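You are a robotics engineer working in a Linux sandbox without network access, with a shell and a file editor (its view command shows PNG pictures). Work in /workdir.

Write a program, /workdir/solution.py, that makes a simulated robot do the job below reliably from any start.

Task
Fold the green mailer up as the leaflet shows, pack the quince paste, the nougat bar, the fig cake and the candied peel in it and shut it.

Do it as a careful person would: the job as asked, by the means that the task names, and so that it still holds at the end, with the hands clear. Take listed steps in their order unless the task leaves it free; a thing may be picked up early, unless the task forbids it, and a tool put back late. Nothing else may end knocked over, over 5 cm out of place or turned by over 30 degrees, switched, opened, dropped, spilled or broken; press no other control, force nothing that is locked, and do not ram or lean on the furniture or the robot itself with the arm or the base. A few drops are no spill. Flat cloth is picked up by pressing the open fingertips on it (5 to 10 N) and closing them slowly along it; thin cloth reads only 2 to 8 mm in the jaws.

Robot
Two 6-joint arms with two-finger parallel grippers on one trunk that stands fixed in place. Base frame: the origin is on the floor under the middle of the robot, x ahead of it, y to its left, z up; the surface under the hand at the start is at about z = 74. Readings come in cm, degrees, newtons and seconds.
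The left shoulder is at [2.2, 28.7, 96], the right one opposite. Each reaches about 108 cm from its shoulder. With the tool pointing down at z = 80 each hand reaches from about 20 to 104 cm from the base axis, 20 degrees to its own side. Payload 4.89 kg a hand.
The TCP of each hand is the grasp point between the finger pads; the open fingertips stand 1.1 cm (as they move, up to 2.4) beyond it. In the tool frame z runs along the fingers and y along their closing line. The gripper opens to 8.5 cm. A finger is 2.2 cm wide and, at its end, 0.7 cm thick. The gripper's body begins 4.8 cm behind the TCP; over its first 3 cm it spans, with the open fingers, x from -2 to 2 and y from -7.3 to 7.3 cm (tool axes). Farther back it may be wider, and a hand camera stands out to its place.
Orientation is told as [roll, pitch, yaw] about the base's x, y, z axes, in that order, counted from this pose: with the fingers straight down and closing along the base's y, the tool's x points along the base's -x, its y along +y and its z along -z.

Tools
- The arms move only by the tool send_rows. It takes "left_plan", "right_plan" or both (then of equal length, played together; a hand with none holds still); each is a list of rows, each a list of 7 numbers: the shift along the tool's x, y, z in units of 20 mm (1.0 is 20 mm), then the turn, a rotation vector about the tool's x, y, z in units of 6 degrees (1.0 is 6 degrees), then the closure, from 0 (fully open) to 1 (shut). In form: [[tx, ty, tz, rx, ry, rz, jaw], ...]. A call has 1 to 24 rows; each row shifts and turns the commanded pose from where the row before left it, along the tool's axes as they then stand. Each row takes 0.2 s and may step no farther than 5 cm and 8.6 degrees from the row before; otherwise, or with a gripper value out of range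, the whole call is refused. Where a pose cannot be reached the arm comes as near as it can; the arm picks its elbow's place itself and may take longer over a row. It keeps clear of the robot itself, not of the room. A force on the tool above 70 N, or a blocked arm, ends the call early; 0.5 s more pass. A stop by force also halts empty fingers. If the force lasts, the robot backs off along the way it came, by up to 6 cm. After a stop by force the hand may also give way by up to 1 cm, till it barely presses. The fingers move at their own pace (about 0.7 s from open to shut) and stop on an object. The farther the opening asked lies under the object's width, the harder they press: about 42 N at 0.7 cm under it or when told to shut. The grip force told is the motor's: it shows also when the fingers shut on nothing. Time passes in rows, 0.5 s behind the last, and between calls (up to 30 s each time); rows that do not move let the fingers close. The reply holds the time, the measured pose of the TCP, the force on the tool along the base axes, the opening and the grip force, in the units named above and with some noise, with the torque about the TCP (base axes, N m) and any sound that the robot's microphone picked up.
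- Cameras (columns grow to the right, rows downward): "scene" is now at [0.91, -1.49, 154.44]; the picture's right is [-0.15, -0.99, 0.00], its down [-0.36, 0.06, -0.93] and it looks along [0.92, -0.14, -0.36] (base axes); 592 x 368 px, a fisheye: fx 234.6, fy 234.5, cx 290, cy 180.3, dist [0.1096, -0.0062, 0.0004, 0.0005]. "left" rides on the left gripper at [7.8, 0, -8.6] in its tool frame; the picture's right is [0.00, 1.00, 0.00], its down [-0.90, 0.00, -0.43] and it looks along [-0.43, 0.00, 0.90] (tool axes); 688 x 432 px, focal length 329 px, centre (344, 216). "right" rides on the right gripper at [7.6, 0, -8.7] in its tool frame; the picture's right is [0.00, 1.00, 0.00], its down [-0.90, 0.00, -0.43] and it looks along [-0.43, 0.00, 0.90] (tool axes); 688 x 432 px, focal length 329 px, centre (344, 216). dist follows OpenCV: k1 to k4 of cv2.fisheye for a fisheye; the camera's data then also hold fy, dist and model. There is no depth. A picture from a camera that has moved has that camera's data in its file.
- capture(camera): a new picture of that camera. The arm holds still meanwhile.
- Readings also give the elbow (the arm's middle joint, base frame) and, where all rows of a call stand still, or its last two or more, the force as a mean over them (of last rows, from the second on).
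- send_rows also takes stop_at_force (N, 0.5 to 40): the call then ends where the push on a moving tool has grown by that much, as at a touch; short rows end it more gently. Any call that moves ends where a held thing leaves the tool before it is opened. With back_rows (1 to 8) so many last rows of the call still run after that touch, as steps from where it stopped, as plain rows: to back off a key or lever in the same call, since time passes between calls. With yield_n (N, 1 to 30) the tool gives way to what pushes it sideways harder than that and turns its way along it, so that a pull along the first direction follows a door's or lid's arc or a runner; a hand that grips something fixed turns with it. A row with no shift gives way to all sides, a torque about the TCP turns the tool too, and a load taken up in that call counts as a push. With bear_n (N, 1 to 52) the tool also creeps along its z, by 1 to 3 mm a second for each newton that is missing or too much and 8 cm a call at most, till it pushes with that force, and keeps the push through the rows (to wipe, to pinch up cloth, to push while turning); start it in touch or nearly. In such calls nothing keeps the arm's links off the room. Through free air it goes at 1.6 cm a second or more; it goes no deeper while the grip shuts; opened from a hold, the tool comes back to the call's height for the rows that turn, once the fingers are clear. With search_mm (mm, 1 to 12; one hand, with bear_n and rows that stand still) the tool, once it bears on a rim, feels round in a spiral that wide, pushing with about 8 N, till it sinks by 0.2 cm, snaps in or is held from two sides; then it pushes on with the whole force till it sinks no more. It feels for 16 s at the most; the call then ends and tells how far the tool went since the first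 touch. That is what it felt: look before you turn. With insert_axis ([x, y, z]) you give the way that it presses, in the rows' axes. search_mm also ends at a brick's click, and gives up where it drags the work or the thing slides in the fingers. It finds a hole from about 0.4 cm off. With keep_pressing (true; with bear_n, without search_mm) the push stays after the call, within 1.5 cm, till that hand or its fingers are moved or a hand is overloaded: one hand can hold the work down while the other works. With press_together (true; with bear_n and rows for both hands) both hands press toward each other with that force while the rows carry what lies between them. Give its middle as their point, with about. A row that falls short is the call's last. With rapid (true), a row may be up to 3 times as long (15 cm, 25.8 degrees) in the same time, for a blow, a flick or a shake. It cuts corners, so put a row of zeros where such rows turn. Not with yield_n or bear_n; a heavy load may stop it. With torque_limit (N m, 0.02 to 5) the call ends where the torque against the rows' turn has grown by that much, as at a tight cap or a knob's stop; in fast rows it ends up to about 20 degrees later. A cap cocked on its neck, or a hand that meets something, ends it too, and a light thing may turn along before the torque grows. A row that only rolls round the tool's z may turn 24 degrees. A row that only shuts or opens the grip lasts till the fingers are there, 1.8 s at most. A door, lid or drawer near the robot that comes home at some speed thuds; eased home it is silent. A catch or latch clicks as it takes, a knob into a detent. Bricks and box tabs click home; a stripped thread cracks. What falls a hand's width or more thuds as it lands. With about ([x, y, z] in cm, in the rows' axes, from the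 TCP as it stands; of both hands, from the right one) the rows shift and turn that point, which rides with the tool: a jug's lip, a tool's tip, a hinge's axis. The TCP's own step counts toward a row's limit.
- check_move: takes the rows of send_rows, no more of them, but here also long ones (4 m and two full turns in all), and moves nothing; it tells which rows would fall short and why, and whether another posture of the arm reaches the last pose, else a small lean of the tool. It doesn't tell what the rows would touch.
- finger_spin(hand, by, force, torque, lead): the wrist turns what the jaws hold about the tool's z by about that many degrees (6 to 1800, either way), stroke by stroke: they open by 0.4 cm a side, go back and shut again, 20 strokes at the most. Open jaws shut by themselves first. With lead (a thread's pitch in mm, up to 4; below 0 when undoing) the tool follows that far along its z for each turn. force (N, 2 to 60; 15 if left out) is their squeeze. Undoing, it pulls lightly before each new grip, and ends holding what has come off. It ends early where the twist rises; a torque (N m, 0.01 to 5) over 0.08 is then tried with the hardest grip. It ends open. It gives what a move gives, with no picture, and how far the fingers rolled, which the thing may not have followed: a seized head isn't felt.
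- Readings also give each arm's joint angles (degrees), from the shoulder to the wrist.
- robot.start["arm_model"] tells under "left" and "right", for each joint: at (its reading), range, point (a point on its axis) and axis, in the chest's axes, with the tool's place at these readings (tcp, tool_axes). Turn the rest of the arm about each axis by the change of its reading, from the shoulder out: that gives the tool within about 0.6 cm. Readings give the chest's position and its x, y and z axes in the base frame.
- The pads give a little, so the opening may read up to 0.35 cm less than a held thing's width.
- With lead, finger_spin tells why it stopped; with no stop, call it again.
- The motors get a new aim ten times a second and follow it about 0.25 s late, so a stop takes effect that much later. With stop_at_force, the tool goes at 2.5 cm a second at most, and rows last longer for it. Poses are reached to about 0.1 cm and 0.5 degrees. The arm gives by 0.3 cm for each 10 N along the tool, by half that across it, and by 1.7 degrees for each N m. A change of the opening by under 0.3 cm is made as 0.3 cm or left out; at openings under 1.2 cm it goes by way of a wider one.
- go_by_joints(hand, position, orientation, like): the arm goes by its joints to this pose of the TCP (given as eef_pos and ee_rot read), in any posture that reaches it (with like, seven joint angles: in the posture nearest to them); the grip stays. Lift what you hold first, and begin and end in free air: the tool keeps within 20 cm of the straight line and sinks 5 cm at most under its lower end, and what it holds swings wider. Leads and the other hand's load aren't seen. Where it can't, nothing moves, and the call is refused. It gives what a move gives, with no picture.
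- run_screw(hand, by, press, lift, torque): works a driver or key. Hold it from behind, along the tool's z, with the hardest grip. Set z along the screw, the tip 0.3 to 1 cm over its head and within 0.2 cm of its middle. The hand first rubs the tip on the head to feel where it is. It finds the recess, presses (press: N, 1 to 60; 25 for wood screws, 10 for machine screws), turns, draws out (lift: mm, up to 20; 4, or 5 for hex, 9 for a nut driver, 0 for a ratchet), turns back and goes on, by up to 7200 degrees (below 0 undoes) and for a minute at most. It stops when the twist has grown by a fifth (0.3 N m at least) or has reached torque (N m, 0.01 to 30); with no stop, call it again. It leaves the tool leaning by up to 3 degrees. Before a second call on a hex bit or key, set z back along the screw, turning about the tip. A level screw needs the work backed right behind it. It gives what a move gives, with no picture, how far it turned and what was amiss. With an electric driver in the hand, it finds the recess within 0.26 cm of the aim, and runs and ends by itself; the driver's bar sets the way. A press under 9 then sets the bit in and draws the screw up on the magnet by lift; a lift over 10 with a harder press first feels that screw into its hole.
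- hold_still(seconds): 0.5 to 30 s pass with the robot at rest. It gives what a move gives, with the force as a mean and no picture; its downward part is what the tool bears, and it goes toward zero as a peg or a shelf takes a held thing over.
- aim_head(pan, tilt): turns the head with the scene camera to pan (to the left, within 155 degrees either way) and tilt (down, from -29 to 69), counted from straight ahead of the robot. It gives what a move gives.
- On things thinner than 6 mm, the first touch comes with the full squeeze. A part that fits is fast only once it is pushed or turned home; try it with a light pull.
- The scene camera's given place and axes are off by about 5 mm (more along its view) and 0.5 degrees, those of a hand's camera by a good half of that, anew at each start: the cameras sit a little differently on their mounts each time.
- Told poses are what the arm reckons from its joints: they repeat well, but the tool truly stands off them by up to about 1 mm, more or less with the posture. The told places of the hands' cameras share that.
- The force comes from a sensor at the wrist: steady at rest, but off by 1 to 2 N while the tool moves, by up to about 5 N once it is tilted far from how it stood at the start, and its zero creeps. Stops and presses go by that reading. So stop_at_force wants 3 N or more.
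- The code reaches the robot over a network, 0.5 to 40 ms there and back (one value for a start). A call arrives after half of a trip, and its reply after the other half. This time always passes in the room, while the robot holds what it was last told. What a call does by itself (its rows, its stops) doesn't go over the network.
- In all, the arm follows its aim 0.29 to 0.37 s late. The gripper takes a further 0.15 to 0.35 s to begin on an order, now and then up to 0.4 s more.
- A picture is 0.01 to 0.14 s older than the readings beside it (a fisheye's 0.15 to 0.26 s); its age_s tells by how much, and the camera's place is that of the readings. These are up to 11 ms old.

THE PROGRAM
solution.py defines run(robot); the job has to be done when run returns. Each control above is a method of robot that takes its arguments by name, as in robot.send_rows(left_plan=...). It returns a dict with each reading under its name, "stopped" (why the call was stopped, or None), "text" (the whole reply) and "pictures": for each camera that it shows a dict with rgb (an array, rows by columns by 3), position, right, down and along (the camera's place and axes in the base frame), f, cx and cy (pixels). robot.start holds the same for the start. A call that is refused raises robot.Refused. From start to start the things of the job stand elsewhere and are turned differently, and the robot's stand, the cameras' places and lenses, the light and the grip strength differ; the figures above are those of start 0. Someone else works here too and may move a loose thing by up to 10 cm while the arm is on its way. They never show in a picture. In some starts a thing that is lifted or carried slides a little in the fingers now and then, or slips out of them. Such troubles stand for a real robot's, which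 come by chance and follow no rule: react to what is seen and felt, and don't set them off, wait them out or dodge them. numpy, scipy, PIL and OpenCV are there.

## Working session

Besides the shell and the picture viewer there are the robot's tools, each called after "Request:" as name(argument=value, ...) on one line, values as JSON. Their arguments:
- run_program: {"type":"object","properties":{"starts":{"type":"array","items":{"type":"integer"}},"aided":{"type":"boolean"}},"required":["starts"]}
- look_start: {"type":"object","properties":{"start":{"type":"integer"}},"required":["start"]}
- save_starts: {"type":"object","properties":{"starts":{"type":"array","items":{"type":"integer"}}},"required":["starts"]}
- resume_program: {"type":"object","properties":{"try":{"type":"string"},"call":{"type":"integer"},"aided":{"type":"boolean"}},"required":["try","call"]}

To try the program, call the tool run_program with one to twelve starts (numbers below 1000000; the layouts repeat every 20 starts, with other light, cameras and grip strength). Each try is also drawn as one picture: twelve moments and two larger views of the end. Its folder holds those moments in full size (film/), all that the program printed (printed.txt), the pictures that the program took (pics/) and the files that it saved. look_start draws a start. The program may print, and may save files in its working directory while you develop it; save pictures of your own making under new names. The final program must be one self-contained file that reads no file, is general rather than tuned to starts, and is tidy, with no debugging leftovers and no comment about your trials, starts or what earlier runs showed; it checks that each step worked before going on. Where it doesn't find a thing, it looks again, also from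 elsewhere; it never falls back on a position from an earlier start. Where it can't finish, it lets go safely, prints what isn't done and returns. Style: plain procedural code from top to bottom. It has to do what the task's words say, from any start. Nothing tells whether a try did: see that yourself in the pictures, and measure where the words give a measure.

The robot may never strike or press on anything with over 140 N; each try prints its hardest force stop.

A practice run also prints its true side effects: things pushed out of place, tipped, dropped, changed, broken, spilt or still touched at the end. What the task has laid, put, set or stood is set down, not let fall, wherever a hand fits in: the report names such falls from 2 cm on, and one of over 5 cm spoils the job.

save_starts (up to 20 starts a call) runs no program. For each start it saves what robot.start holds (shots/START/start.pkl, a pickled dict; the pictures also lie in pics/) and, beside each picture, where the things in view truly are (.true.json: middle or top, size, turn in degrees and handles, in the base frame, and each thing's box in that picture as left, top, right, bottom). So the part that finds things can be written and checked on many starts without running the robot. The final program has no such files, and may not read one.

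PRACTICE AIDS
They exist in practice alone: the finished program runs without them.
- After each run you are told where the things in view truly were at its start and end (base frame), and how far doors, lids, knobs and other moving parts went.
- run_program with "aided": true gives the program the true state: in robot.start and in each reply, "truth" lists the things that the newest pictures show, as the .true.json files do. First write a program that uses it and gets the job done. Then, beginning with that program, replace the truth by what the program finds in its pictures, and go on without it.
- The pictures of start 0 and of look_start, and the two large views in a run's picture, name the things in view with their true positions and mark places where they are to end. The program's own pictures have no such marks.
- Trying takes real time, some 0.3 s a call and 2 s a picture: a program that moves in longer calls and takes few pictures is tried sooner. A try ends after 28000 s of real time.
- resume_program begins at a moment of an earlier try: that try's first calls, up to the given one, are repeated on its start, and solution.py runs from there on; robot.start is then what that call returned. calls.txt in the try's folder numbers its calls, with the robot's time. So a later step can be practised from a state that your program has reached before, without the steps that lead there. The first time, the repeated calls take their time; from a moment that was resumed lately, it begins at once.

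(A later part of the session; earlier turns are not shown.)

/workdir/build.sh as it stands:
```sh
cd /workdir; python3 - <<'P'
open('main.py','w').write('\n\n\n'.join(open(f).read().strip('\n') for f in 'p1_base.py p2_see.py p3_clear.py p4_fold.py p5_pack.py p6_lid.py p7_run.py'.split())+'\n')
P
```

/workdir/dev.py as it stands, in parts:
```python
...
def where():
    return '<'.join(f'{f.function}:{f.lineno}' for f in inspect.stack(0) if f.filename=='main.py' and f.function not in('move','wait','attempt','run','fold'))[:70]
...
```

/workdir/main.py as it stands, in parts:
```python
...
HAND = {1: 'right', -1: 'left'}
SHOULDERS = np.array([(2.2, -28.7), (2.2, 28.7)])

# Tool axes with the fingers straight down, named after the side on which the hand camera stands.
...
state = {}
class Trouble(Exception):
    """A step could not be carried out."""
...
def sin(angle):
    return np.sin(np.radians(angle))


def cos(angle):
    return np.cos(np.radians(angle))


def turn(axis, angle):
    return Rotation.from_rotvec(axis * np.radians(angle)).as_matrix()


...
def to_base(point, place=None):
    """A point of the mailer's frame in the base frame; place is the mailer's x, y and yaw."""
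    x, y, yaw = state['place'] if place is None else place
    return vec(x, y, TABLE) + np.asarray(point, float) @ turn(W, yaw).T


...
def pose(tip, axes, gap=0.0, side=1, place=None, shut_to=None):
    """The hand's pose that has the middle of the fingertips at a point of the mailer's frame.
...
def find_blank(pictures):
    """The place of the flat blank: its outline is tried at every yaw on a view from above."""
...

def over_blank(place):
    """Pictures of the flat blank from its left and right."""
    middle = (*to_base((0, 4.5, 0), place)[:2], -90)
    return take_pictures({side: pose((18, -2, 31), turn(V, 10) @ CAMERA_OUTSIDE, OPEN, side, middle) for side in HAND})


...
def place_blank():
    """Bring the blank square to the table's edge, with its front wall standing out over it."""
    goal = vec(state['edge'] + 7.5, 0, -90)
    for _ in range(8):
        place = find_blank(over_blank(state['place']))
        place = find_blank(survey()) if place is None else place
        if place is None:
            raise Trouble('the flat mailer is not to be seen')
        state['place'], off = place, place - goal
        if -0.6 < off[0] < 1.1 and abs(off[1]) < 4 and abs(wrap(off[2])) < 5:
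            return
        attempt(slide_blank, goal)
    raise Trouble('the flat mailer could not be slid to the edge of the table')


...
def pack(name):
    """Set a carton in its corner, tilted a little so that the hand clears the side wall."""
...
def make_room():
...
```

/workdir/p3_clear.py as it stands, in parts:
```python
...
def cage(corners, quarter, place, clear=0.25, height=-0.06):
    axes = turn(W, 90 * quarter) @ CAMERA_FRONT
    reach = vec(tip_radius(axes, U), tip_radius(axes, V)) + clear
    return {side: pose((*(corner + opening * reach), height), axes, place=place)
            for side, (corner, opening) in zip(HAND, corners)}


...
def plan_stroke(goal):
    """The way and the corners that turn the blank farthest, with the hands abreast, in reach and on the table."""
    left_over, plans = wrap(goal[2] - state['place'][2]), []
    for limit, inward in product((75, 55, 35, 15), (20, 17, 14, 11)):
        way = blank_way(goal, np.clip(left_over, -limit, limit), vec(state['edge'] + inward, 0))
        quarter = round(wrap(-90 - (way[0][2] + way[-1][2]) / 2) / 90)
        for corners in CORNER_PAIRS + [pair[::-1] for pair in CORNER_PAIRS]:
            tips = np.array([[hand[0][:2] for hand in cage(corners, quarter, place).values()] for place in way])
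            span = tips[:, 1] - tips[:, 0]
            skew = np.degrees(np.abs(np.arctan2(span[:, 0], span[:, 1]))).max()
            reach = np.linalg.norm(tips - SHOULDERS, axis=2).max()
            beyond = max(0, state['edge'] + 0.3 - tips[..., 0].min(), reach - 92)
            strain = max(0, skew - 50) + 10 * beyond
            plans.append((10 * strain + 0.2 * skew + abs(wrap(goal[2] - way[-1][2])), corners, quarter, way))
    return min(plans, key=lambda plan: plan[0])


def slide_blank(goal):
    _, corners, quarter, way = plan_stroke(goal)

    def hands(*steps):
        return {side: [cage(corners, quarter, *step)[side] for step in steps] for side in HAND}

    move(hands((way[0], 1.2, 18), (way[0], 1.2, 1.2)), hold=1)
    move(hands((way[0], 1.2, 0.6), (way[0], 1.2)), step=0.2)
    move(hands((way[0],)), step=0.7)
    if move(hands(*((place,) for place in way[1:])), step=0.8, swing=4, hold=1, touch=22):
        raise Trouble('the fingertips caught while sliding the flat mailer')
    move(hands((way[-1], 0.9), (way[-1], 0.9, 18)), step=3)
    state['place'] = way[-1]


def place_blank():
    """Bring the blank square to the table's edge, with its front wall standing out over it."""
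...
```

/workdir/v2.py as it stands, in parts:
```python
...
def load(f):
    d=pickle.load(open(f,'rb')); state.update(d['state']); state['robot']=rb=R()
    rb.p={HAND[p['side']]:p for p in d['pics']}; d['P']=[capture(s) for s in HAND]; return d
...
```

```bash
cd /workdir && cat > /tmp/slide.py <<'EOF'
import sys, json, glob, importlib, io, contextlib
sys.path.insert(0,'/workdir')
import numpy as np
from multiprocessing import Pool
m=importlib.import_module(sys.argv[1])
def short(side,p):
    pos,axes=p[0],p[1]; z=axes[:,2]
    w=pos-24.2*z-np.array([6,-42*side,96]); R=np.hypot(*w[:2]); r=np.sqrt(R*R-13.4**2)
    a=np.arctan2(w[1],w[0])-side*np.arctan2(13.4,r)
    e=np.array([np.cos(a),np.sin(a),0]); n=np.array([-np.sin(a),np.cos(a),0])
    d=np.cross(n,z); d/=np.linalg.norm(d); d*=np.sign(d@e)
    return np.hypot(r-9.97*d@e,w[2]-9.97*d[2])-81.68
lay=json.load(open('/tmp/lay.json')); edge={int(n)%20:e for n,(e,sw) in lay.items()}
true={}
for k in range(20):
    for f in glob.glob(f'/workdir/shots/{k}/pics/*.true.json'):
        for o in json.load(open(f))['things']:
            if 'centre' in o and (o['name']=='green mailer' or o['name'] in m.SWEETS): true.setdefault(k,{})[o['name']]=np.array([*o['centre'][:2],o['yaw']])
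class R: Refused=m.Trouble
def trial(arg):
    k,t=arg; rng=np.random.default_rng(1000*k+t)
    P=true[k]['green mailer'].copy()
    if t%2:
        a=rng.uniform(0,6.28); P[:2]+=rng.uniform(3,10)*np.array([np.cos(a),np.sin(a)]); P[2]+=rng.uniform(-10,10)
    W={'P':P,'n':0,'short':0}
    def move(ways,**kw):
        for s,w in ways.items():
            for p in (w if isinstance(w,list) else [w]):
                if short(s,p)>0.4: W['short']+=1; raise m.Trouble('reach')
        return False
    m.move=move; m.back_off=lambda:None; m.capture=lambda s:None
    m.find_blank=lambda pics:W['P']+rng.normal(0,[.05,.05,.1])
    if not hasattr(m,'_s'): m._s=m.slide_blank
    def slide(*a):
        W['n']+=1; s=m.state['place'].copy(); m._s(*a); e=m.state['place']
        err=rng.normal(0,[.3,.4,1.])
        if rng.random()<0.2: err+=rng.normal(0,[1.2,1.2,2])-np.array([0,0,np.clip(e[2]-s[2],-8,8)])
        W['P']=e+err
    m.slide_blank=slide
    m.state.update(edge=edge[k]+rng.normal(0,.3),place=P.copy(),robot=R)
    try:
        with contextlib.redirect_stdout(io.StringIO()): m.place_blank()
        r='ok'
    except m.Trouble as x: r='view' if str(x)=='reach' else 'stuck'
    return k,t%2,r,W['n'],W['short']
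if __name__=='__main__':
    with Pool() as p: res=p.map(trial,[(k,t) for k in range(20) for t in range(int(sys.argv[2]))])
    from collections import Counter
    for moved in (0,1):
        rs=[r for r in res if r[1]==moved]
        print('moved',moved,Counter(r[2] for r in rs),'strokes',sorted(Counter(r[3] for r in rs if r[2]=='ok').items()),'bad',Counter((r[0],r[2]) for r in rs if r[2]!='ok'))
EOF
nproc; time python3 /tmp/slide.py main 30
```

```text
2
moved 0 Counter({'ok': 298, 'stuck': 2}) strokes [(1, 196), (2, 49), (3, 42), (4, 9), (5, 2)] bad Counter({(16, 'stuck'): 2})
moved 1 Counter({'ok': 287, 'stuck': 11, 'view': 2}) strokes [(1, 187), (2, 44), (3, 41), (4, 7), (5, 5), (6, 2), (7, 1)] bad Counter({(7, 'stuck'): 3, (16, 'stuck'): 3, (18, 'stuck'): 3, (9, 'stuck'): 2, (0, 'view'): 1, (12, 'view'): 1})
real	1m6.040s
user	2m2.796s
sys	0m0.115s
```

```bash
cd /workdir && python3 - <<'EOF'
import glob
def sub(a,b,n=1):
    hits=[f for f in sorted(glob.glob('p[1-7]_*.py')) if a in open(f).read()]
    assert len(hits)==1,(a,hits)
    s=open(hits[0]).read(); assert s.count(a)==n,(a,s.count(a))
    open(hits[0],'w').write(s.replace(a,b))
sub("SHOULDERS = np.array([(2.2, -28.7), (2.2, 28.7)])\n",
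    "\n# The upright axes about which the right and the left arm swing, and how far from them a hand works on the table.\n"
    "SHOULDERS = np.array([(6, -42), (6, 42)])\nREACH = 90\n")
sub("reach - 92)","reach - REACH)")
sub("move(hands((way[0], 1.2, 18), (way[0], 1.2, 1.2)), hold=1)","move(hands((way[0], 1.2, 7), (way[0], 1.2, 1.2)), hold=1)")
sub("(way[-1], 0.9, 18)), step=3)","(way[-1], 0.9, 7)), step=3)")
sub('''def over_blank(place):
    """Pictures of the flat blank from its left and right."""
    middle = (*to_base((0, 4.5, 0), place)[:2], -90)
''','''def blank_middle(place):
    """A frame that faces the robot, as near to the middle of the flat blank as both hands reach from high above."""
    return (*np.clip(to_base((0, 4.5, 0), place)[:2], (0, -22), (80, 22)), -90)


def over_blank(place):
    """Pictures of the flat blank from its left and right."""
    middle = blank_middle(place)
''')
sub("        middle = (*to_base((0, 4.5, 0), place)[:2], -90)\n","        middle = blank_middle(place)\n")
EOF
sh build.sh; cat >> /tmp/slide.py <<'EOF'
    json.dump([[k,t] for (k,t),r in zip([(k,t) for k in range(20) for t in range(int(sys.argv[2]))],res) if r[2]!='ok'],open('/tmp/bad.json','w'))
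EOF
time python3 /tmp/slide.py main 60
cat > /tmp/bad.py <<'EOF'
import sys, json; sys.argv=['x','main']; sys.path.insert(0,'/tmp')
import slide as S, numpy as np
m=S.m; ps=m.plan_stroke
def plan(*a):
    r=ps(*a); c=m.cage(r[1],r[2],r[3][0])
    sys.stderr.write(f" {np.round(m.state['place']).astype(int).tolist()}c{r[0]:.0f}"); return r
m.plan_stroke=plan
for k,t in json.load(open('/tmp/bad.json'))[:14]:
    r=S.trial((k,t)); sys.stderr.write(f' -> {r} edge {m.state["edge"]:.0f}\n')
for x,y in ((80,22),(80,15),(78,22),(80,0)):
    mid=(x,y,-90)
    print(x,y,[round(S.short(1,p),1) for p in (m.pose((18,-2,31),m.turn(m.V,10)@m.CAMERA_OUTSIDE,8.5,1,mid),m.pose((15,-4,31),m.CAMERA_FRONT,8.5,1,mid))])
EOF
python3 /tmp/bad.py
```

```text
moved 0 Counter({'ok': 600}) strokes [(1, 379), (2, 112), (3, 79), (4, 23), (5, 5), (6, 2)] bad Counter()
moved 1 Counter({'ok': 595, 'stuck': 5}) strokes [(0, 2), (1, 381), (2, 100), (3, 81), (4, 20), (5, 9), (6, 2)] bad Counter({(7, 'stuck'): 5})
80 22 [np.float64(-2.2), np.float64(0.3)]
80 15 [np.float64(-5.2), np.float64(-3.2)]
78 22 [np.float64(-3.8), np.float64(-1.2)]
80 0 [np.float64(-9.8), np.float64(-9.2)]
real	2m13.268s
user	4m3.522s
sys	0m0.083s
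 [84, 5, -169]c594 [84, 5, -169]c591 [84, 5, -169]c598 [84, 5, -169]c589 [84, 5, -169]c606 [84, 5, -169]c595 [84, 5, -169]c588 [84, 5, -169]c600 -> (7, 1, 'stuck', 8, 8) edge 53
 [80, 2, -169]c274 [80, 2, -169]c285 [80, 2, -169]c282 [80, 2, -169]c285 [80, 2, -169]c292 [80, 2, -169]c290 [80, 2, -169]c279 [80, 2, -169]c287 -> (7, 1, 'stuck', 8, 8) edge 53
 [84, 9, -158]c242 [84, 9, -158]c239 [84, 9, -158]c240 [84, 9, -158]c233 [84, 9, -158]c237 [84, 9, -158]c238 [84, 9, -158]c233 [84, 9, -158]c236 -> (7, 1, 'stuck', 8, 8) edge 52
 [78, 6, -174]c191 [78, 6, -174]c189 [79, 6, -174]c201 [79, 6, -174]c194 [78, 6, -174]c191 [79, 6, -174]c200 [79, 6, -174]c198 [78, 6, -174]c192 -> (7, 1, 'stuck', 8, 8) edge 52
 [81, 8, -168]c205 [81, 8, -168]c200 [81, 8, -168]c200 [81, 8, -168]c198 [81, 8, -168]c196 [81, 8, -168]c199 [81, 8, -168]c204 [81, 8, -168]c199 -> (7, 1, 'stuck', 8, 8) edge 53
```

```bash
cd /workdir && sed -i 's/(0, -22), (80, 22))/(0, -20), (80, 20))/' p[1-7]_*.py && sh build.sh && cat > /tmp/picks.py <<'EOF'
import sys; sys.argv=['x','main']; sys.path.insert(0,'/tmp')
import slide as S, numpy as np, io, contextlib, traceback
from collections import Counter
m=S.m
W={}
def move(ways,**kw):
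    for s,w in ways.items():
        w=w if isinstance(w,list) else [w]
        for i,p in enumerate(w):
            sh=S.short(s,p); W['worst']=max(W['worst'],sh)
            if sh>0.4:
                W['where'].append((traceback.extract_stack()[-2].lineno,i)); raise m.Trouble('reach')
        m.state['aim'][s]=w[-1]
    return False
m.move=move; m.back_off=lambda:None; m.capture=lambda s:None; m.calibrate=lambda:None; m.holding=lambda s:True
m.find_sweets=lambda *a:{n:v.copy() for n,v in m.state['sweets'].items()}
m.locate_sweets=lambda n:None
for moved in (0,1):
    C=Counter(); where=Counter(); worst={}
    for k in range(20):
        for t in range(100 if moved else 2):
            rng=np.random.default_rng(1000*k+t)
            sw={n:v.copy() for n,v in S.true[k].items() if n in m.SWEETS}
            if moved:
                n=rng.choice(list(sw)); a=rng.uniform(0,6.28); sw[n][:2]+=rng.uniform(3,10)*np.array([np.cos(a),np.sin(a)])
            W.update(worst=-99,where=[])
            m.state.update(edge=S.edge[k],sweets=sw,side={},robot=S.R,place=np.array([S.edge[k]+9,0,-90]),aim={})
            try:
                with contextlib.redirect_stdout(io.StringIO()):
                    m.make_room()
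                    for n in m.ROWS: m.pack(n)
                C['ok']+=1
            except m.Trouble: C[k]+=1; where[W['where'][0] if W['where'] else None]+=1
            worst[k]=round(float(W['worst']),1)
    print(moved,C,where, worst if not moved else '')
EOF
python3 /tmp/picks.py; grep -n "def pick" -A 28 main.py | cut -c1-130 | sed -n 3,16p
```

```text
0 Counter({'ok': 40}) Counter() {0: -4.8, 1: -16.5, 2: -9.7, 3: -25.3, 4: -15.1, 5: -17.6, 6: -15.9, 7: -17.3, 8: -14.3, 9: -13.4, 10: -21.7, 11: -9.7, 12: -16.0, 13: -8.1, 14: -19.6, 15: -13.1, 16: -25.6, 17: -15.8, 18: -33.2, 19: -15.5}
1 Counter({'ok': 1998, 0: 2}) Counter({(553, 1): 2}) 
547-    for _ in range(5):
548-        place, quarter = state['sweets'][name], best_quarter(name, side, quarters)
549-        wide = min(OPEN, SWEETS[name][0][quarter % 2] + 1.8)
550-        over = shifted(on_sweet(name, place, quarter, pitch, OPEN), back=7)
551-        # By way of the middle of the wrist's range, so that it never turns the wrong way round.
552-        square = shifted(on_sweet(name, vec(*place[:2], -90), 0, pitch, OPEN), back=7)
553-        move({side: [shifted(square, 12 * W), shifted(over, 12 * W), over]}, hold=2)
554-        seen = find_sweets([capture(side)]).get(name)
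555-        if seen is None:
556-            move({side: shifted(over, 14 * W)})
557-            locate_sweets([name])
558-            continue
559-        seen[2] = place[2] + wrap(seen[2] - place[2], 180)
560-        state['sweets'][name] = seen
```

```bash
cd /workdir && python3 - <<'EOF'
import glob
a="""    for _ in range(8):
        place = find_blank(over_blank(state['place']))"""
f=[f for f in glob.glob('p[1-7]_*.py') if a in open(f).read()]; assert len(f)==1
s=open(f[0]).read(); open(f[0],'w').write(s.replace(a,a.replace('range(8)','range(12)')))
EOF
sh build.sh; diff main_v8.py main.py; awk 'length>120' main.py | wc -l; cp main.py main_v9.py; cp main.py solution.py; cmp main.py solution.py && python3 -c "import solution" && echo same
```

```text
20c20,23
< SHOULDERS = np.array([(2.2, -28.7), (2.2, 28.7)])
---
> 
> # The upright axes about which the right and the left arm swing, and how far from them a hand works on the table.
> SHOULDERS = np.array([(6, -42), (6, 42)])
> REACH = 90
451a455,459
> def blank_middle(place):
>     """A frame that faces the robot, as near to the middle of the flat blank as both hands reach from high above."""
>     return (*np.clip(to_base((0, 4.5, 0), place)[:2], (0, -20), (80, 20)), -90)
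> 
> 
454c462
<     middle = (*to_base((0, 4.5, 0), place)[:2], -90)
---
>     middle = blank_middle(place)
464c472
<         middle = (*to_base((0, 4.5, 0), place)[:2], -90)
---
>         middle = blank_middle(place)
626c634
<             beyond = max(0, state['edge'] + 0.3 - tips[..., 0].min(), reach - 92)
---
>             beyond = max(0, state['edge'] + 0.3 - tips[..., 0].min(), reach - REACH)
638c646
<     move(hands((way[0], 1.2, 18), (way[0], 1.2, 1.2)), hold=1)
---
>     move(hands((way[0], 1.2, 7), (way[0], 1.2, 1.2)), hold=1)
643c651
<     move(hands((way[-1], 0.9), (way[-1], 0.9, 18)), step=3)
---
>     move(hands((way[-1], 0.9), (way[-1], 0.9, 7)), step=3)
650c658
<     for _ in range(8):
---
>     for _ in range(12):
0
same
```

Request:
run_program(starts=[816,836,856,807,818,812,811,800,809,819,803,808])

```text
start 816: the program ran to its end; ended at 863 s after 373 calls; force stops 0; side effects: none; picture: runs/099_start816/film.png
truly, at the start (base frame, cm): green mailer middle [79.8, -8.4, 74.1], turned 167.0 degrees; quince paste middle [71.3, 32.0, 74.9], turned 125.0 degrees; green mailer inside top [79.7, -8.8, 74.3], turned 167.0 degrees; nougat bar middle [73.3, 23.3, 74.8], turned 149.0 degrees; fig cake middle [62.3, -36.9, 74.9], turned -118.0 degrees; candied peel middle [76.1, -50.3, 74.8], turned 119.0 degrees; green mailer right lid wing middle [65.3, -22.5, 74.1], turned to 0.0 degrees (shut 90.0, open 0.0); green mailer tuck flap middle [74.0, -32.7, 74.1], turned to -0.0 degrees (shut 90.0, open 0.0); green mailer lid middle [75.9, -24.9, 74.1], turned to -0.0 degrees (shut 90.0, open 0.0); green mailer right back ear middle [66.2, -13.9, 74.1], turned to 0.0 degrees (shut 90.0, open 0.0); green mailer right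 front ear middle [70.1, 2.5, 74.1], turned to -0.0 degrees (shut 90.0, open 0.0); green mailer right inner wall middle [61.1, -4.0, 74.1], turned to 0.0 degrees (shut 90.0, open 0.0); green mailer back wall middle [77.8, -16.8, 74.1], turned to -0.0 degrees (shut 90.0, open 0.0); green mailer right wall top middle [64.2, -4.7, 74.1], turned to 0.0 degrees (shut 90.0, open 0.0); green mailer right outer wall middle [67.4, -5.5, 74.1], turned to -0.0 degrees (shut 90.0, open 0.0); green mailer left lid wing middle [86.4, -27.5, 74.1], turned to 0.0 degrees (shut 90.0, open 0.0)
truly, at the end (base frame, cm): green mailer right wall top middle [62.6, -9.5, 80.0], turned to 87.8 degrees (shut 90.0, open 0.0); green mailer left wall top middle [61.7, 9.6, 80.0], turned to 88.7 degrees (shut 90.0, open 0.0); green mailer right lid wing middle [62.6, -8.6, 77.6], turned to 92.1 degrees (shut 90.0, open 0.0); green mailer left lid wing middle [61.8, 8.6, 77.6], turned to 93.2 degrees (shut 90.0, open 0.0); green mailer right outer wall middle [62.6, -9.8, 77.1], turned to 89.5 degrees (shut 90.0, open 0.0); green mailer right inner wall middle [62.6, -9.1, 77.1], turned to 91.5 degrees (shut 90.0, open 0.0); green mailer left outer wall middle [61.7, 9.9, 77.1], turned to 89.5 degrees (shut 90.0, open 0.0); green mailer left inner wall middle [61.7, 9.2, 77.1], turned to 90.6 degrees (shut 90.0, open 0.0); green mailer lid middle [62.2, 0.0, 79.7], turned to 91.2 degrees (shut 90.0, open 0.0); green mailer front wall middle [56.5, -0.2, 77.0], turned to 89.2 degrees (shut 90.0, open 0.0); green mailer tuck flap middle [56.8, -0.2, 76.9], turned to 88.4 degrees (shut 90.0, open 0.0); green mailer back wall middle [67.7, 0.3, 77.1], turned to 91.2 degrees (shut 90.0, open 0.0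)
truly, parts that move: green mailer right lid wing turns from 90 (shut) to 0 (open) degrees: 0 at the start, 0 to 156.4 on the way, 92.1 at the end; green mailer tuck flap turns from 90 (shut) to 0 (open) degrees: -0 at the start, -2.6 to 121.2 on the way, 88.4 at the end; green mailer lid turns from 90 (shut) to 0 (open) degrees: -0 at the start, -38.2 to 91.2 on the way, 91.2 at the end; green mailer right back ear turns from 90 (shut) to 0 (open) degrees: 0 at the start, -52.3 to 145.3 on the way, 89.5 at the end; green mailer right front ear turns from 90 (shut) to 0 (open) degrees: -0 at the start, -17.3 to 148.5 on the way, 89.5 at the end; green mailer right inner wall turns from 90 (shut) to 0 (open) degrees: 0 at the start, 0 to 110.3 on the way, 91.5 at the end; green mailer back wall turns from 90 (shut) to 0 (open) degrees: -0 at the start, -0 to 154.2 on the way, 91.2 at the end; green mailer right wall top turns from 90 (shut) to 0 (open) degrees: 0 at the start, 0 to 99.3 on the way, 87.8 at the end
The mailer is folded, packed and shut.

start 836: the program ran to its end; ended at 883 s after 393 calls; force stops 0; side effects: none; picture: runs/099_start836/film.png
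truly, at the start (base frame, cm): green mailer middle [79.8, -8.4, 74.1], turned 167.0 degrees; quince paste middle [71.3, 32.0, 74.9], turned 125.0 degrees; green mailer inside top [79.7, -8.8, 74.3], turned 167.0 degrees; nougat bar middle [73.3, 23.3, 74.8], turned 149.0 degrees; fig cake middle [62.4, -36.9, 74.9], turned -118.0 degrees; candied peel middle [76.1, -50.3, 74.8], turned 119.0 degrees; green mailer tuck flap middle [74.0, -32.7, 74.1], turned to -0.0 degrees (shut 90.0, open 0.0); green mailer right lid wing middle [65.3, -22.5, 74.1], turned to 0.0 degrees (shut 90.0, open 0.0); green mailer lid middle [75.9, -24.9, 74.1], turned to -0.0 degrees (shut 90.0, open 0.0); green mailer back wall middle [77.8, -16.7, 74.1], turned to -0.0 degrees (shut 90.0, open 0.0); green mailer right back ear middle [66.2, -13.8, 74.1], turned to 0.0 degrees (shut 90.0, open 0.0); green mailer left lid wing middle [86.4, -27.5, 74.1], turned to 0.0 degrees (shut 90.0, open 0.0); green mailer left back ear middle [89.5, -19.4, 74.1], turned to 0.0 degrees (shut 90.0, open 0.0); green mailer right front ear middle [70.1, 2.5, 74.1], turned to -0.0 degrees (shut 90.0, open 0.0); green mailer right outer wall middle [67.4, -5.5, 74.1], turned to -0.0 degrees (shut 90.0, open 0.0); green mailer right wall top middle [64.2, -4.7, 74.1], turned to 0.0 degrees (shut 90.0, open 0.0)
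truly, at the end (base frame, cm): green mailer right wall top middle [63.5, -9.6, 80.0], turned to 89.4 degrees (shut 90.0, open 0.0); green mailer left wall top middle [63.8, 9.5, 80.0], turned to 88.1 degrees (shut 90.0, open 0.0); green mailer right lid wing middle [63.6, -8.8, 77.6], turned to 88.9 degrees (shut 90.0, open 0.0); green mailer left lid wing middle [63.9, 8.5, 77.6], turned to 92.9 degrees (shut 90.0, open 0.0); green mailer right outer wall middle [63.5, -9.9, 77.1], turned to 89.5 degrees (shut 90.0, open 0.0); green mailer left outer wall middle [63.9, 9.8, 77.1], turned to 89.5 degrees (shut 90.0, open 0.0); green mailer right inner wall middle [63.5, -9.2, 77.1], turned to 89.9 degrees (shut 90.0, open 0.0); green mailer left inner wall middle [63.8, 9.1, 77.1], turned to 91.2 degrees (shut 90.0, open 0.0); green mailer lid middle [63.7, -0.1, 79.7], turned to 91.2 degrees (shut 90.0, open 0.0); green mailer front wall middle [58.0, 0.0, 77.0], turned to 89.2 degrees (shut 90.0, open 0.0); green mailer tuck flap middle [58.3, 0.0, 76.9], turned to 88.3 degrees (shut 90.0, open 0.0); green mailer back wall middle [69.3, -0.2, 77.1], turned to 91.2 degrees (shut 90.0, open 0.0)
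truly, parts that move: green mailer tuck flap turns from 90 (shut) to 0 (open) degrees: -0 at the start, -2 to 121.6 on the way, 88.3 at the end; green mailer right lid wing turns from 90 (shut) to 0 (open) degrees: 0 at the start, 0 to 153.4 on the way, 88.9 at the end; green mailer lid turns from 90 (shut) to 0 (open) degrees: -0 at the start, -40 to 91.2 on the way, 91.2 at the end; green mailer back wall turns from 90 (shut) to 0 (open) degrees: -0 at the start, -0 to 153.8 on the way, 91.2 at the end; green mailer right back ear turns from 90 (shut) to 0 (open) degrees: 0 at the start, -50.9 to 146.8 on the way, 89.5 at the end; green mailer left lid wing turns from 90 (shut) to 0 (open) degrees: 0 at the start, 0 to 158.2 on the way, 92.9 at the end; green mailer left back ear turns from 90 (shut) to 0 (open) degrees: 0 at the start, -50.9 to 148.6 on the way, 89.5 at the end; green mailer right front ear turns from 90 (shut) to 0 (open) degrees: -0 at the start, -22.3 to 147.3 on the way, 89.5 at the end
The mailer is folded, packed and shut.

start 856: the program ran to its end; ended at 856 s after 378 calls; force stops 0; side effects: none; picture: runs/099_start856/film.png
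truly, at the start (base frame, cm): green mailer middle [79.8, -8.4, 74.1], turned 167.0 degrees; quince paste middle [71.3, 32.0, 74.9], turned 125.0 degrees; green mailer inside top [79.7, -8.8, 74.3], turned 167.0 degrees; nougat bar middle [73.3, 23.3, 74.8], turned 149.0 degrees; fig cake middle [62.4, -36.9, 74.9], turned -118.0 degrees; candied peel middle [76.1, -50.3, 74.8], turned 119.0 degrees; green mailer tuck flap middle [74.0, -32.7, 74.1], turned to -0.0 degrees (shut 90.0, open 0.0); green mailer lid middle [75.9, -24.9, 74.1], turned to -0.0 degrees (shut 90.0, open 0.0); green mailer right lid wing middle [65.3, -22.5, 74.1], turned to 0.0 degrees (shut 90.0, open 0.0); green mailer left lid wing middle [86.4, -27.5, 74.1], turned to 0.0 degrees (shut 90.0, open 0.0); green mailer back wall middle [77.8, -16.7, 74.1], turned to -0.0 degrees (shut 90.0, open 0.0); green mailer right back ear middle [66.2, -13.8, 74.1], turned to 0.0 degrees (shut 90.0, open 0.0); green mailer right front ear middle [70.1, 2.5, 74.1], turned to -0.0 degrees (shut 90.0, open 0.0); green mailer left back ear middle [89.5, -19.4, 74.1], turned to 0.0 degrees (shut 90.0, open 0.0); green mailer right inner wall middle [61.1, -4.0, 74.1], turned to 0.0 degrees (shut 90.0, open 0.0); green mailer right wall top middle [64.2, -4.7, 74.1], turned to 0.0 degrees (shut 90.0, open 0.0)
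truly, at the end (base frame, cm): green mailer right wall top middle [63.3, -9.6, 80.0], turned to 89.6 degrees (shut 90.0, open 0.0); green mailer left wall top middle [63.3, 9.4, 80.0], turned to 86.7 degrees (shut 90.0, open 0.0); green mailer right lid wing middle [63.3, -8.7, 77.6], turned to 91.9 degrees (shut 90.0, open 0.0); green mailer left lid wing middle [63.4, 8.5, 77.6], turned to 91.7 degrees (shut 90.0, open 0.0); green mailer right outer wall middle [63.3, -10.0, 77.1], turned to 89.5 degrees (shut 90.0, open 0.0); green mailer left outer wall middle [63.3, 9.8, 77.1], turned to 89.5 degrees (shut 90.0, open 0.0); green mailer right inner wall middle [63.3, -9.2, 77.1], turned to 89.7 degrees (shut 90.0, open 0.0); green mailer left inner wall middle [63.3, 9.0, 77.1], turned to 92.5 degrees (shut 90.0, open 0.0); green mailer lid middle [63.3, -0.1, 79.7], turned to 91.1 degrees (shut 90.0, open 0.0); green mailer front wall middle [57.6, -0.1, 77.0], turned to 89.3 degrees (shut 90.0, open 0.0); green mailer tuck flap middle [57.9, -0.1, 77.0], turned to 88.5 degrees (shut 90.0, open 0.0); green mailer back wall middle [68.9, -0.1, 77.1], turned to 91.2 degrees (shut 90.0, open 0.0)
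truly, parts that move: green mailer tuck flap turns from 90 (shut) to 0 (open) degrees: -0 at the start, -2.3 to 122 on the way, 88.5 at the end; green mailer lid turns from 90 (shut) to 0 (open) degrees: -0 at the start, -37.8 to 91.1 on the way, 91.1 at the end; green mailer right lid wing turns from 90 (shut) to 0 (open) degrees: 0 at the start, 0 to 158 on the way, 91.9 at the end; green mailer left lid wing turns from 90 (shut) to 0 (open) degrees: 0 at the start, 0 to 155.5 on the way, 91.7 at the end; green mailer back wall turns from 90 (shut) to 0 (open) degrees: -0 at the start, -0 to 153.2 on the way, 91.2 at the end; green mailer right back ear turns from 90 (shut) to 0 (open) degrees: 0 at the start, -48.7 to 145.1 on the way, 89.5 at the end; green mailer right front ear turns from 90 (shut) to 0 (open) degrees: -0 at the start, -16.6 to 148.3 on the way, 89.5 at the end; green mailer left back ear turns from 90 (shut) to 0 (open) degrees: 0 at the start, -48.7 to 146.2 on the way, 89.5 at the end
The mailer is folded, packed and shut.

start 807: the program ran to its end; ended at 807 s after 358 calls; force stops 0; side effects: none; picture: runs/099_start807/film.png
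truly, at the start (base frame, cm): green mailer middle [76.9, 11.0, 74.1], turned -165.0 degrees; quince paste middle [62.3, 34.4, 74.9], turned 3.0 degrees; green mailer inside top [77.0, 10.6, 74.3], turned -165.0 degrees; nougat bar middle [74.3, 40.1, 74.8], turned -25.0 degrees; fig cake middle [68.5, -37.6, 74.9], turned -32.0 degrees; candied peel middle [74.1, -22.9, 74.8], turned 88.0 degrees; green mailer front wall middle [74.7, 19.2, 74.1], turned to 0.0 degrees (shut 90.0, open 0.0); green mailer right front ear middle [63.2, 16.1, 74.1], turned to -0.0 degrees (shut 90.0, open 0.0); green mailer left front ear middle [86.3, 22.2, 74.1], turned to -0.0 degrees (shut 90.0, open 0.0); green mailer right lid wing middle [70.8, -8.2, 74.1], turned to 0.0 degrees (shut 90.0, open 0.0); green mailer right outer wall middle [64.6, 7.7, 74.1], turned to -0.0 degrees (shut 90.0, open 0.0); green mailer right wall top middle [61.4, 6.9, 74.1], turned to 0.0 degrees (shut 90.0, open 0.0); green mailer right back ear middle [67.5, -0.2, 74.1], turned to 0.0 degrees (shut 90.0, open 0.0); green mailer tuck flap middle [83.3, -13.1, 74.1], turned to -0.0 degrees (shut 90.0, open 0.0); green mailer left outer wall middle [89.2, 14.3, 74.1], turned to -0.0 degrees (shut 90.0, open 0.0); green mailer right inner wall middle [58.4, 6.1, 74.1], turned to 0.0 degrees (shut 90.0, open 0.0)
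truly, at the end (base frame, cm): green mailer right wall top middle [61.9, -9.6, 80.0], turned to 89.9 degrees (shut 90.0, open 0.0); green mailer left wall top middle [61.3, 9.4, 80.0], turned to 88.9 degrees (shut 90.0, open 0.0); green mailer right lid wing middle [61.9, -8.7, 77.6], turned to 92.3 degrees (shut 90.0, open 0.0); green mailer left lid wing middle [61.4, 8.5, 77.6], turned to 91.1 degrees (shut 90.0, open 0.0); green mailer right outer wall middle [61.9, -10.0, 77.1], turned to 89.5 degrees (shut 90.0, open 0.0); green mailer left outer wall middle [61.3, 9.7, 77.1], turned to 89.5 degrees (shut 90.0, open 0.0); green mailer right inner wall middle [61.9, -9.2, 77.1], turned to 89.4 degrees (shut 90.0, open 0.0); green mailer left inner wall middle [61.3, 9.0, 77.1], turned to 90.4 degrees (shut 90.0, open 0.0); green mailer lid middle [61.7, -0.1, 79.7], turned to 91.2 degrees (shut 90.0, open 0.0); green mailer front wall middle [55.9, -0.3, 77.0], turned to 89.2 degrees (shut 90.0, open 0.0); green mailer tuck flap middle [56.2, -0.3, 76.9], turned to 88.3 degrees (shut 90.0, open 0.0); green mailer back wall middle [67.2, 0.1, 77.1], turned to 91.2 degrees (shut 90.0, open 0.0)
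truly, parts that move: green mailer front wall turns from 90 (shut) to 0 (open) degrees: 0 at the start, -0.1 to 142.7 on the way, 89.2 at the end; green mailer right front ear turns from 90 (shut) to 0 (open) degrees: -0 at the start, -17.8 to 147.6 on the way, 89.5 at the end; green mailer left front ear turns from 90 (shut) to 0 (open) degrees: -0 at the start, -17.8 to 151.6 on the way, 89.5 at the end; green mailer right lid wing turns from 90 (shut) to 0 (open) degrees: 0 at the start, 0 to 157 on the way, 92.3 at the end; green mailer right outer wall turns from 90 (shut) to 0 (open) degrees: -0 at the start, -0 to 90.4 on the way, 89.5 at the end; green mailer right wall top turns from 90 (shut) to 0 (open) degrees: 0 at the start, 0 to 99.5 on the way, 89.9 at the end; green mailer right back ear turns from 90 (shut) to 0 (open) degrees: 0 at the start, -51.7 to 148.3 on the way, 89.5 at the end; green mailer tuck flap turns from 90 (shut) to 0 (open) degrees: -0 at the start, -2.2 to 122.3 on the way, 88.3 at the end
The mailer is folded, packed and shut.

start 818: the program ran to its end; ended at 894 s after 401 calls; force stops 1, the hardest at 70 N; side effects: none; picture: runs/099_start818/film.png
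truly, at the start (base frame, cm): green mailer middle [61.4, -8.2, 74.1], turned 180.0 degrees; quince paste middle [49.1, 22.9, 74.9], turned 37.0 degrees; green mailer inside top [61.4, -8.6, 74.3], turned 180.0 degrees; nougat bar middle [58.2, 40.0, 74.8], turned 167.0 degrees; fig cake middle [50.8, -47.0, 74.9], turned 58.0 degrees; candied peel middle [43.0, -31.4, 74.8], turned 87.0 degrees; green mailer lid middle [61.4, -25.2, 74.1], turned to -0.0 degrees (shut 90.0, open 0.0); green mailer tuck flap middle [61.4, -33.2, 74.1], turned to -0.0 degrees (shut 90.0, open 0.0); green mailer right lid wing middle [50.5, -25.2, 74.1], turned to 0.0 degrees (shut 90.0, open 0.0); green mailer back wall middle [61.4, -16.8, 74.1], turned to -0.0 degrees (shut 90.0, open 0.0); green mailer left lid wing middle [72.2, -25.2, 74.1], turned to 0.0 degrees (shut 90.0, open 0.0); green mailer right back ear middle [49.4, -16.6, 74.1], turned to 0.0 degrees (shut 90.0, open 0.0); green mailer left back ear middle [73.4, -16.6, 74.1], turned to 0.0 degrees (shut 90.0, open 0.0); green mailer right outer wall middle [48.6, -8.2, 74.1], turned to -0.0 degrees (shut 90.0, open 0.0); green mailer left outer wall middle [74.1, -8.2, 74.1], turned to -0.0 degrees (shut 90.0, open 0.0); green mailer right inner wall middle [42.2, -8.2, 74.1], turned to 0.0 degrees (shut 90.0, open 0.0)
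truly, at the end (base frame, cm): green mailer left wall top middle [54.2, 9.8, 79.9], turned to 92.7 degrees (shut 90.0, open 0.0); green mailer right wall top middle [55.3, -9.2, 79.9], turned to 92.7 degrees (shut 90.0, open 0.0); green mailer left lid wing middle [54.3, 9.0, 77.6], turned to 91.0 degrees (shut 90.0, open 0.0); green mailer right lid wing middle [55.2, -8.2, 77.6], turned to 93.4 degrees (shut 90.0, open 0.0); green mailer left outer wall middle [54.2, 10.2, 77.1], turned to 89.5 degrees (shut 90.0, open 0.0); green mailer right outer wall middle [55.3, -9.5, 77.1], turned to 89.5 degrees (shut 90.0, open 0.0); green mailer left inner wall middle [54.2, 9.4, 77.1], turned to 86.6 degrees (shut 90.0, open 0.0); green mailer right inner wall middle [55.2, -8.8, 77.1], turned to 86.6 degrees (shut 90.0, open 0.0); green mailer lid middle [54.8, 0.3, 79.7], turned to 91.2 degrees (shut 90.0, open 0.0); green mailer front wall middle [49.1, 0.0, 77.0], turned to 89.2 degrees (shut 90.0, open 0.0); green mailer tuck flap middle [49.4, 0.0, 76.9], turned to 88.4 degrees (shut 90.0, open 0.0); green mailer back wall middle [60.3, 0.6, 77.1], turned to 91.2 degrees (shut 90.0, open 0.0)
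truly, parts that move: green mailer lid turns from 90 (shut) to 0 (open) degrees: -0 at the start, -37.6 to 91.2 on the way, 91.2 at the end; green mailer tuck flap turns from 90 (shut) to 0 (open) degrees: -0 at the start, -1.9 to 121.4 on the way, 88.4 at the end; green mailer right lid wing turns from 90 (shut) to 0 (open) degrees: 0 at the start, 0 to 158.5 on the way, 93.4 at the end; green mailer back wall turns from 90 (shut) to 0 (open) degrees: -0 at the start, -0.1 to 154.1 on the way, 91.2 at the end; green mailer left lid wing turns from 90 (shut) to 0 (open) degrees: 0 at the start, 0 to 154.7 on the way, 91 at the end; green mailer right back ear turns from 90 (shut) to 0 (open) degrees: 0 at the start, -51.9 to 146.6 on the way, 89.5 at the end; green mailer left back ear turns from 90 (shut) to 0 (open) degrees: 0 at the start, -51.9 to 145.9 on the way, 89.5 at the end; green mailer right outer wall turns from 90 (shut) to 0 (open) degrees: -0 at the start, -0 to 90.4 on the way, 89.5 at the end
Backing off: the fingertips caught while sliding the flat mailer
The mailer is folded, packed and shut.

start 812: the program ran to its end; ended at 850 s after 385 calls; force stops 0; side effects: none; picture: runs/099_start812/film.png
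truly, at the start (base frame, cm): green mailer middle [76.7, 18.1, 74.1], turned -147.0 degrees; quince paste middle [83.4, 51.2, 74.9], turned 43.0 degrees; green mailer inside top [76.9, 17.8, 74.3], turned -147.0 degrees; nougat bar middle [73.6, 40.9, 74.8], turned 13.0 degrees; fig cake middle [73.3, -20.4, 74.9], turned 114.0 degrees; candied peel middle [86.3, -22.6, 74.8], turned 138.0 degrees; green mailer right lid wing middle [77.0, -2.1, 74.1], turned to 0.0 degrees (shut 90.0, open 0.0); green mailer right back ear middle [71.3, 4.5, 74.1], turned to 0.0 degrees (shut 90.0, open 0.0); green mailer right inner wall middle [60.7, 7.5, 74.1], turned to 0.0 degrees (shut 90.0, open 0.0); green mailer right wall top middle [63.3, 9.3, 74.1], turned to 0.0 degrees (shut 90.0, open 0.0); green mailer right outer wall middle [66.0, 11.1, 74.1], turned to -0.0 degrees (shut 90.0, open 0.0); green mailer lid middle [86.0, 3.9, 74.1], turned to -0.0 degrees (shut 90.0, open 0.0); green mailer back wall middle [81.4, 10.9, 74.1], turned to -0.0 degrees (shut 90.0, open 0.0); green mailer front wall middle [72.0, 25.2, 74.1], turned to 0.0 degrees (shut 90.0, open 0.0); green mailer right front ear middle [62.0, 18.5, 74.1], turned to -0.0 degrees (shut 90.0, open 0.0); green mailer tuck flap middle [90.4, -2.8, 74.1], turned to -0.0 degrees (shut 90.0, open 0.0)
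truly, at the end (base frame, cm): green mailer right wall top middle [62.4, -9.6, 80.0], turned to 86.5 degrees (shut 90.0, open 0.0); green mailer left wall top middle [63.2, 9.4, 79.9], turned to 90.5 degrees (shut 90.0, open 0.0); green mailer right lid wing middle [62.5, -8.8, 77.6], turned to 90.7 degrees (shut 90.0, open 0.0); green mailer left lid wing middle [63.2, 8.4, 77.6], turned to 94.0 degrees (shut 90.0, open 0.0); green mailer right outer wall middle [62.4, -9.9, 77.1], turned to 89.5 degrees (shut 90.0, open 0.0); green mailer left outer wall middle [63.2, 9.8, 77.1], turned to 89.5 degrees (shut 90.0, open 0.0); green mailer right inner wall middle [62.4, -9.2, 77.1], turned to 92.7 degrees (shut 90.0, open 0.0); green mailer left inner wall middle [63.2, 9.0, 77.1], turned to 88.8 degrees (shut 90.0, open 0.0); green mailer lid middle [62.9, -0.1, 79.7], turned to 91.3 degrees (shut 90.0, open 0.0); green mailer front wall middle [57.1, 0.2, 77.0], turned to 89.3 degrees (shut 90.0, open 0.0); green mailer tuck flap middle [57.4, 0.1, 76.9], turned to 88.2 degrees (shut 90.0, open 0.0); green mailer back wall middle [68.4, -0.3, 77.1], turned to 91.1 degrees (shut 90.0, open 0.0)
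truly, parts that move: green mailer right lid wing turns from 90 (shut) to 0 (open) degrees: 0 at the start, 0 to 154.2 on the way, 90.7 at the end; green mailer right back ear turns from 90 (shut) to 0 (open) degrees: 0 at the start, -49.3 to 144.5 on the way, 89.5 at the end; green mailer right inner wall turns from 90 (shut) to 0 (open) degrees: 0 at the start, 0 to 110.1 on the way, 92.7 at the end; green mailer right wall top turns from 90 (shut) to 0 (open) degrees: 0 at the start, 0 to 98.8 on the way, 86.5 at the end; green mailer right outer wall turns from 90 (shut) to 0 (open) degrees: -0 at the start, -0 to 90.4 on the way, 89.5 at the end; green mailer lid turns from 90 (shut) to 0 (open) degrees: -0 at the start, -38.2 to 91.3 on the way, 91.3 at the end; green mailer back wall turns from 90 (shut) to 0 (open) degrees: -0 at the start, -0 to 153.4 on the way, 91.1 at the end; green mailer front wall turns from 90 (shut) to 0 (open) degrees: 0 at the start, -0.2 to 144.2 on the way, 89.3 at the end
The mailer is folded, packed and shut.

start 811: the program ran to its end; ended at 889 s after 393 calls; force stops 0; side effects: none; picture: runs/099_start811/film.png
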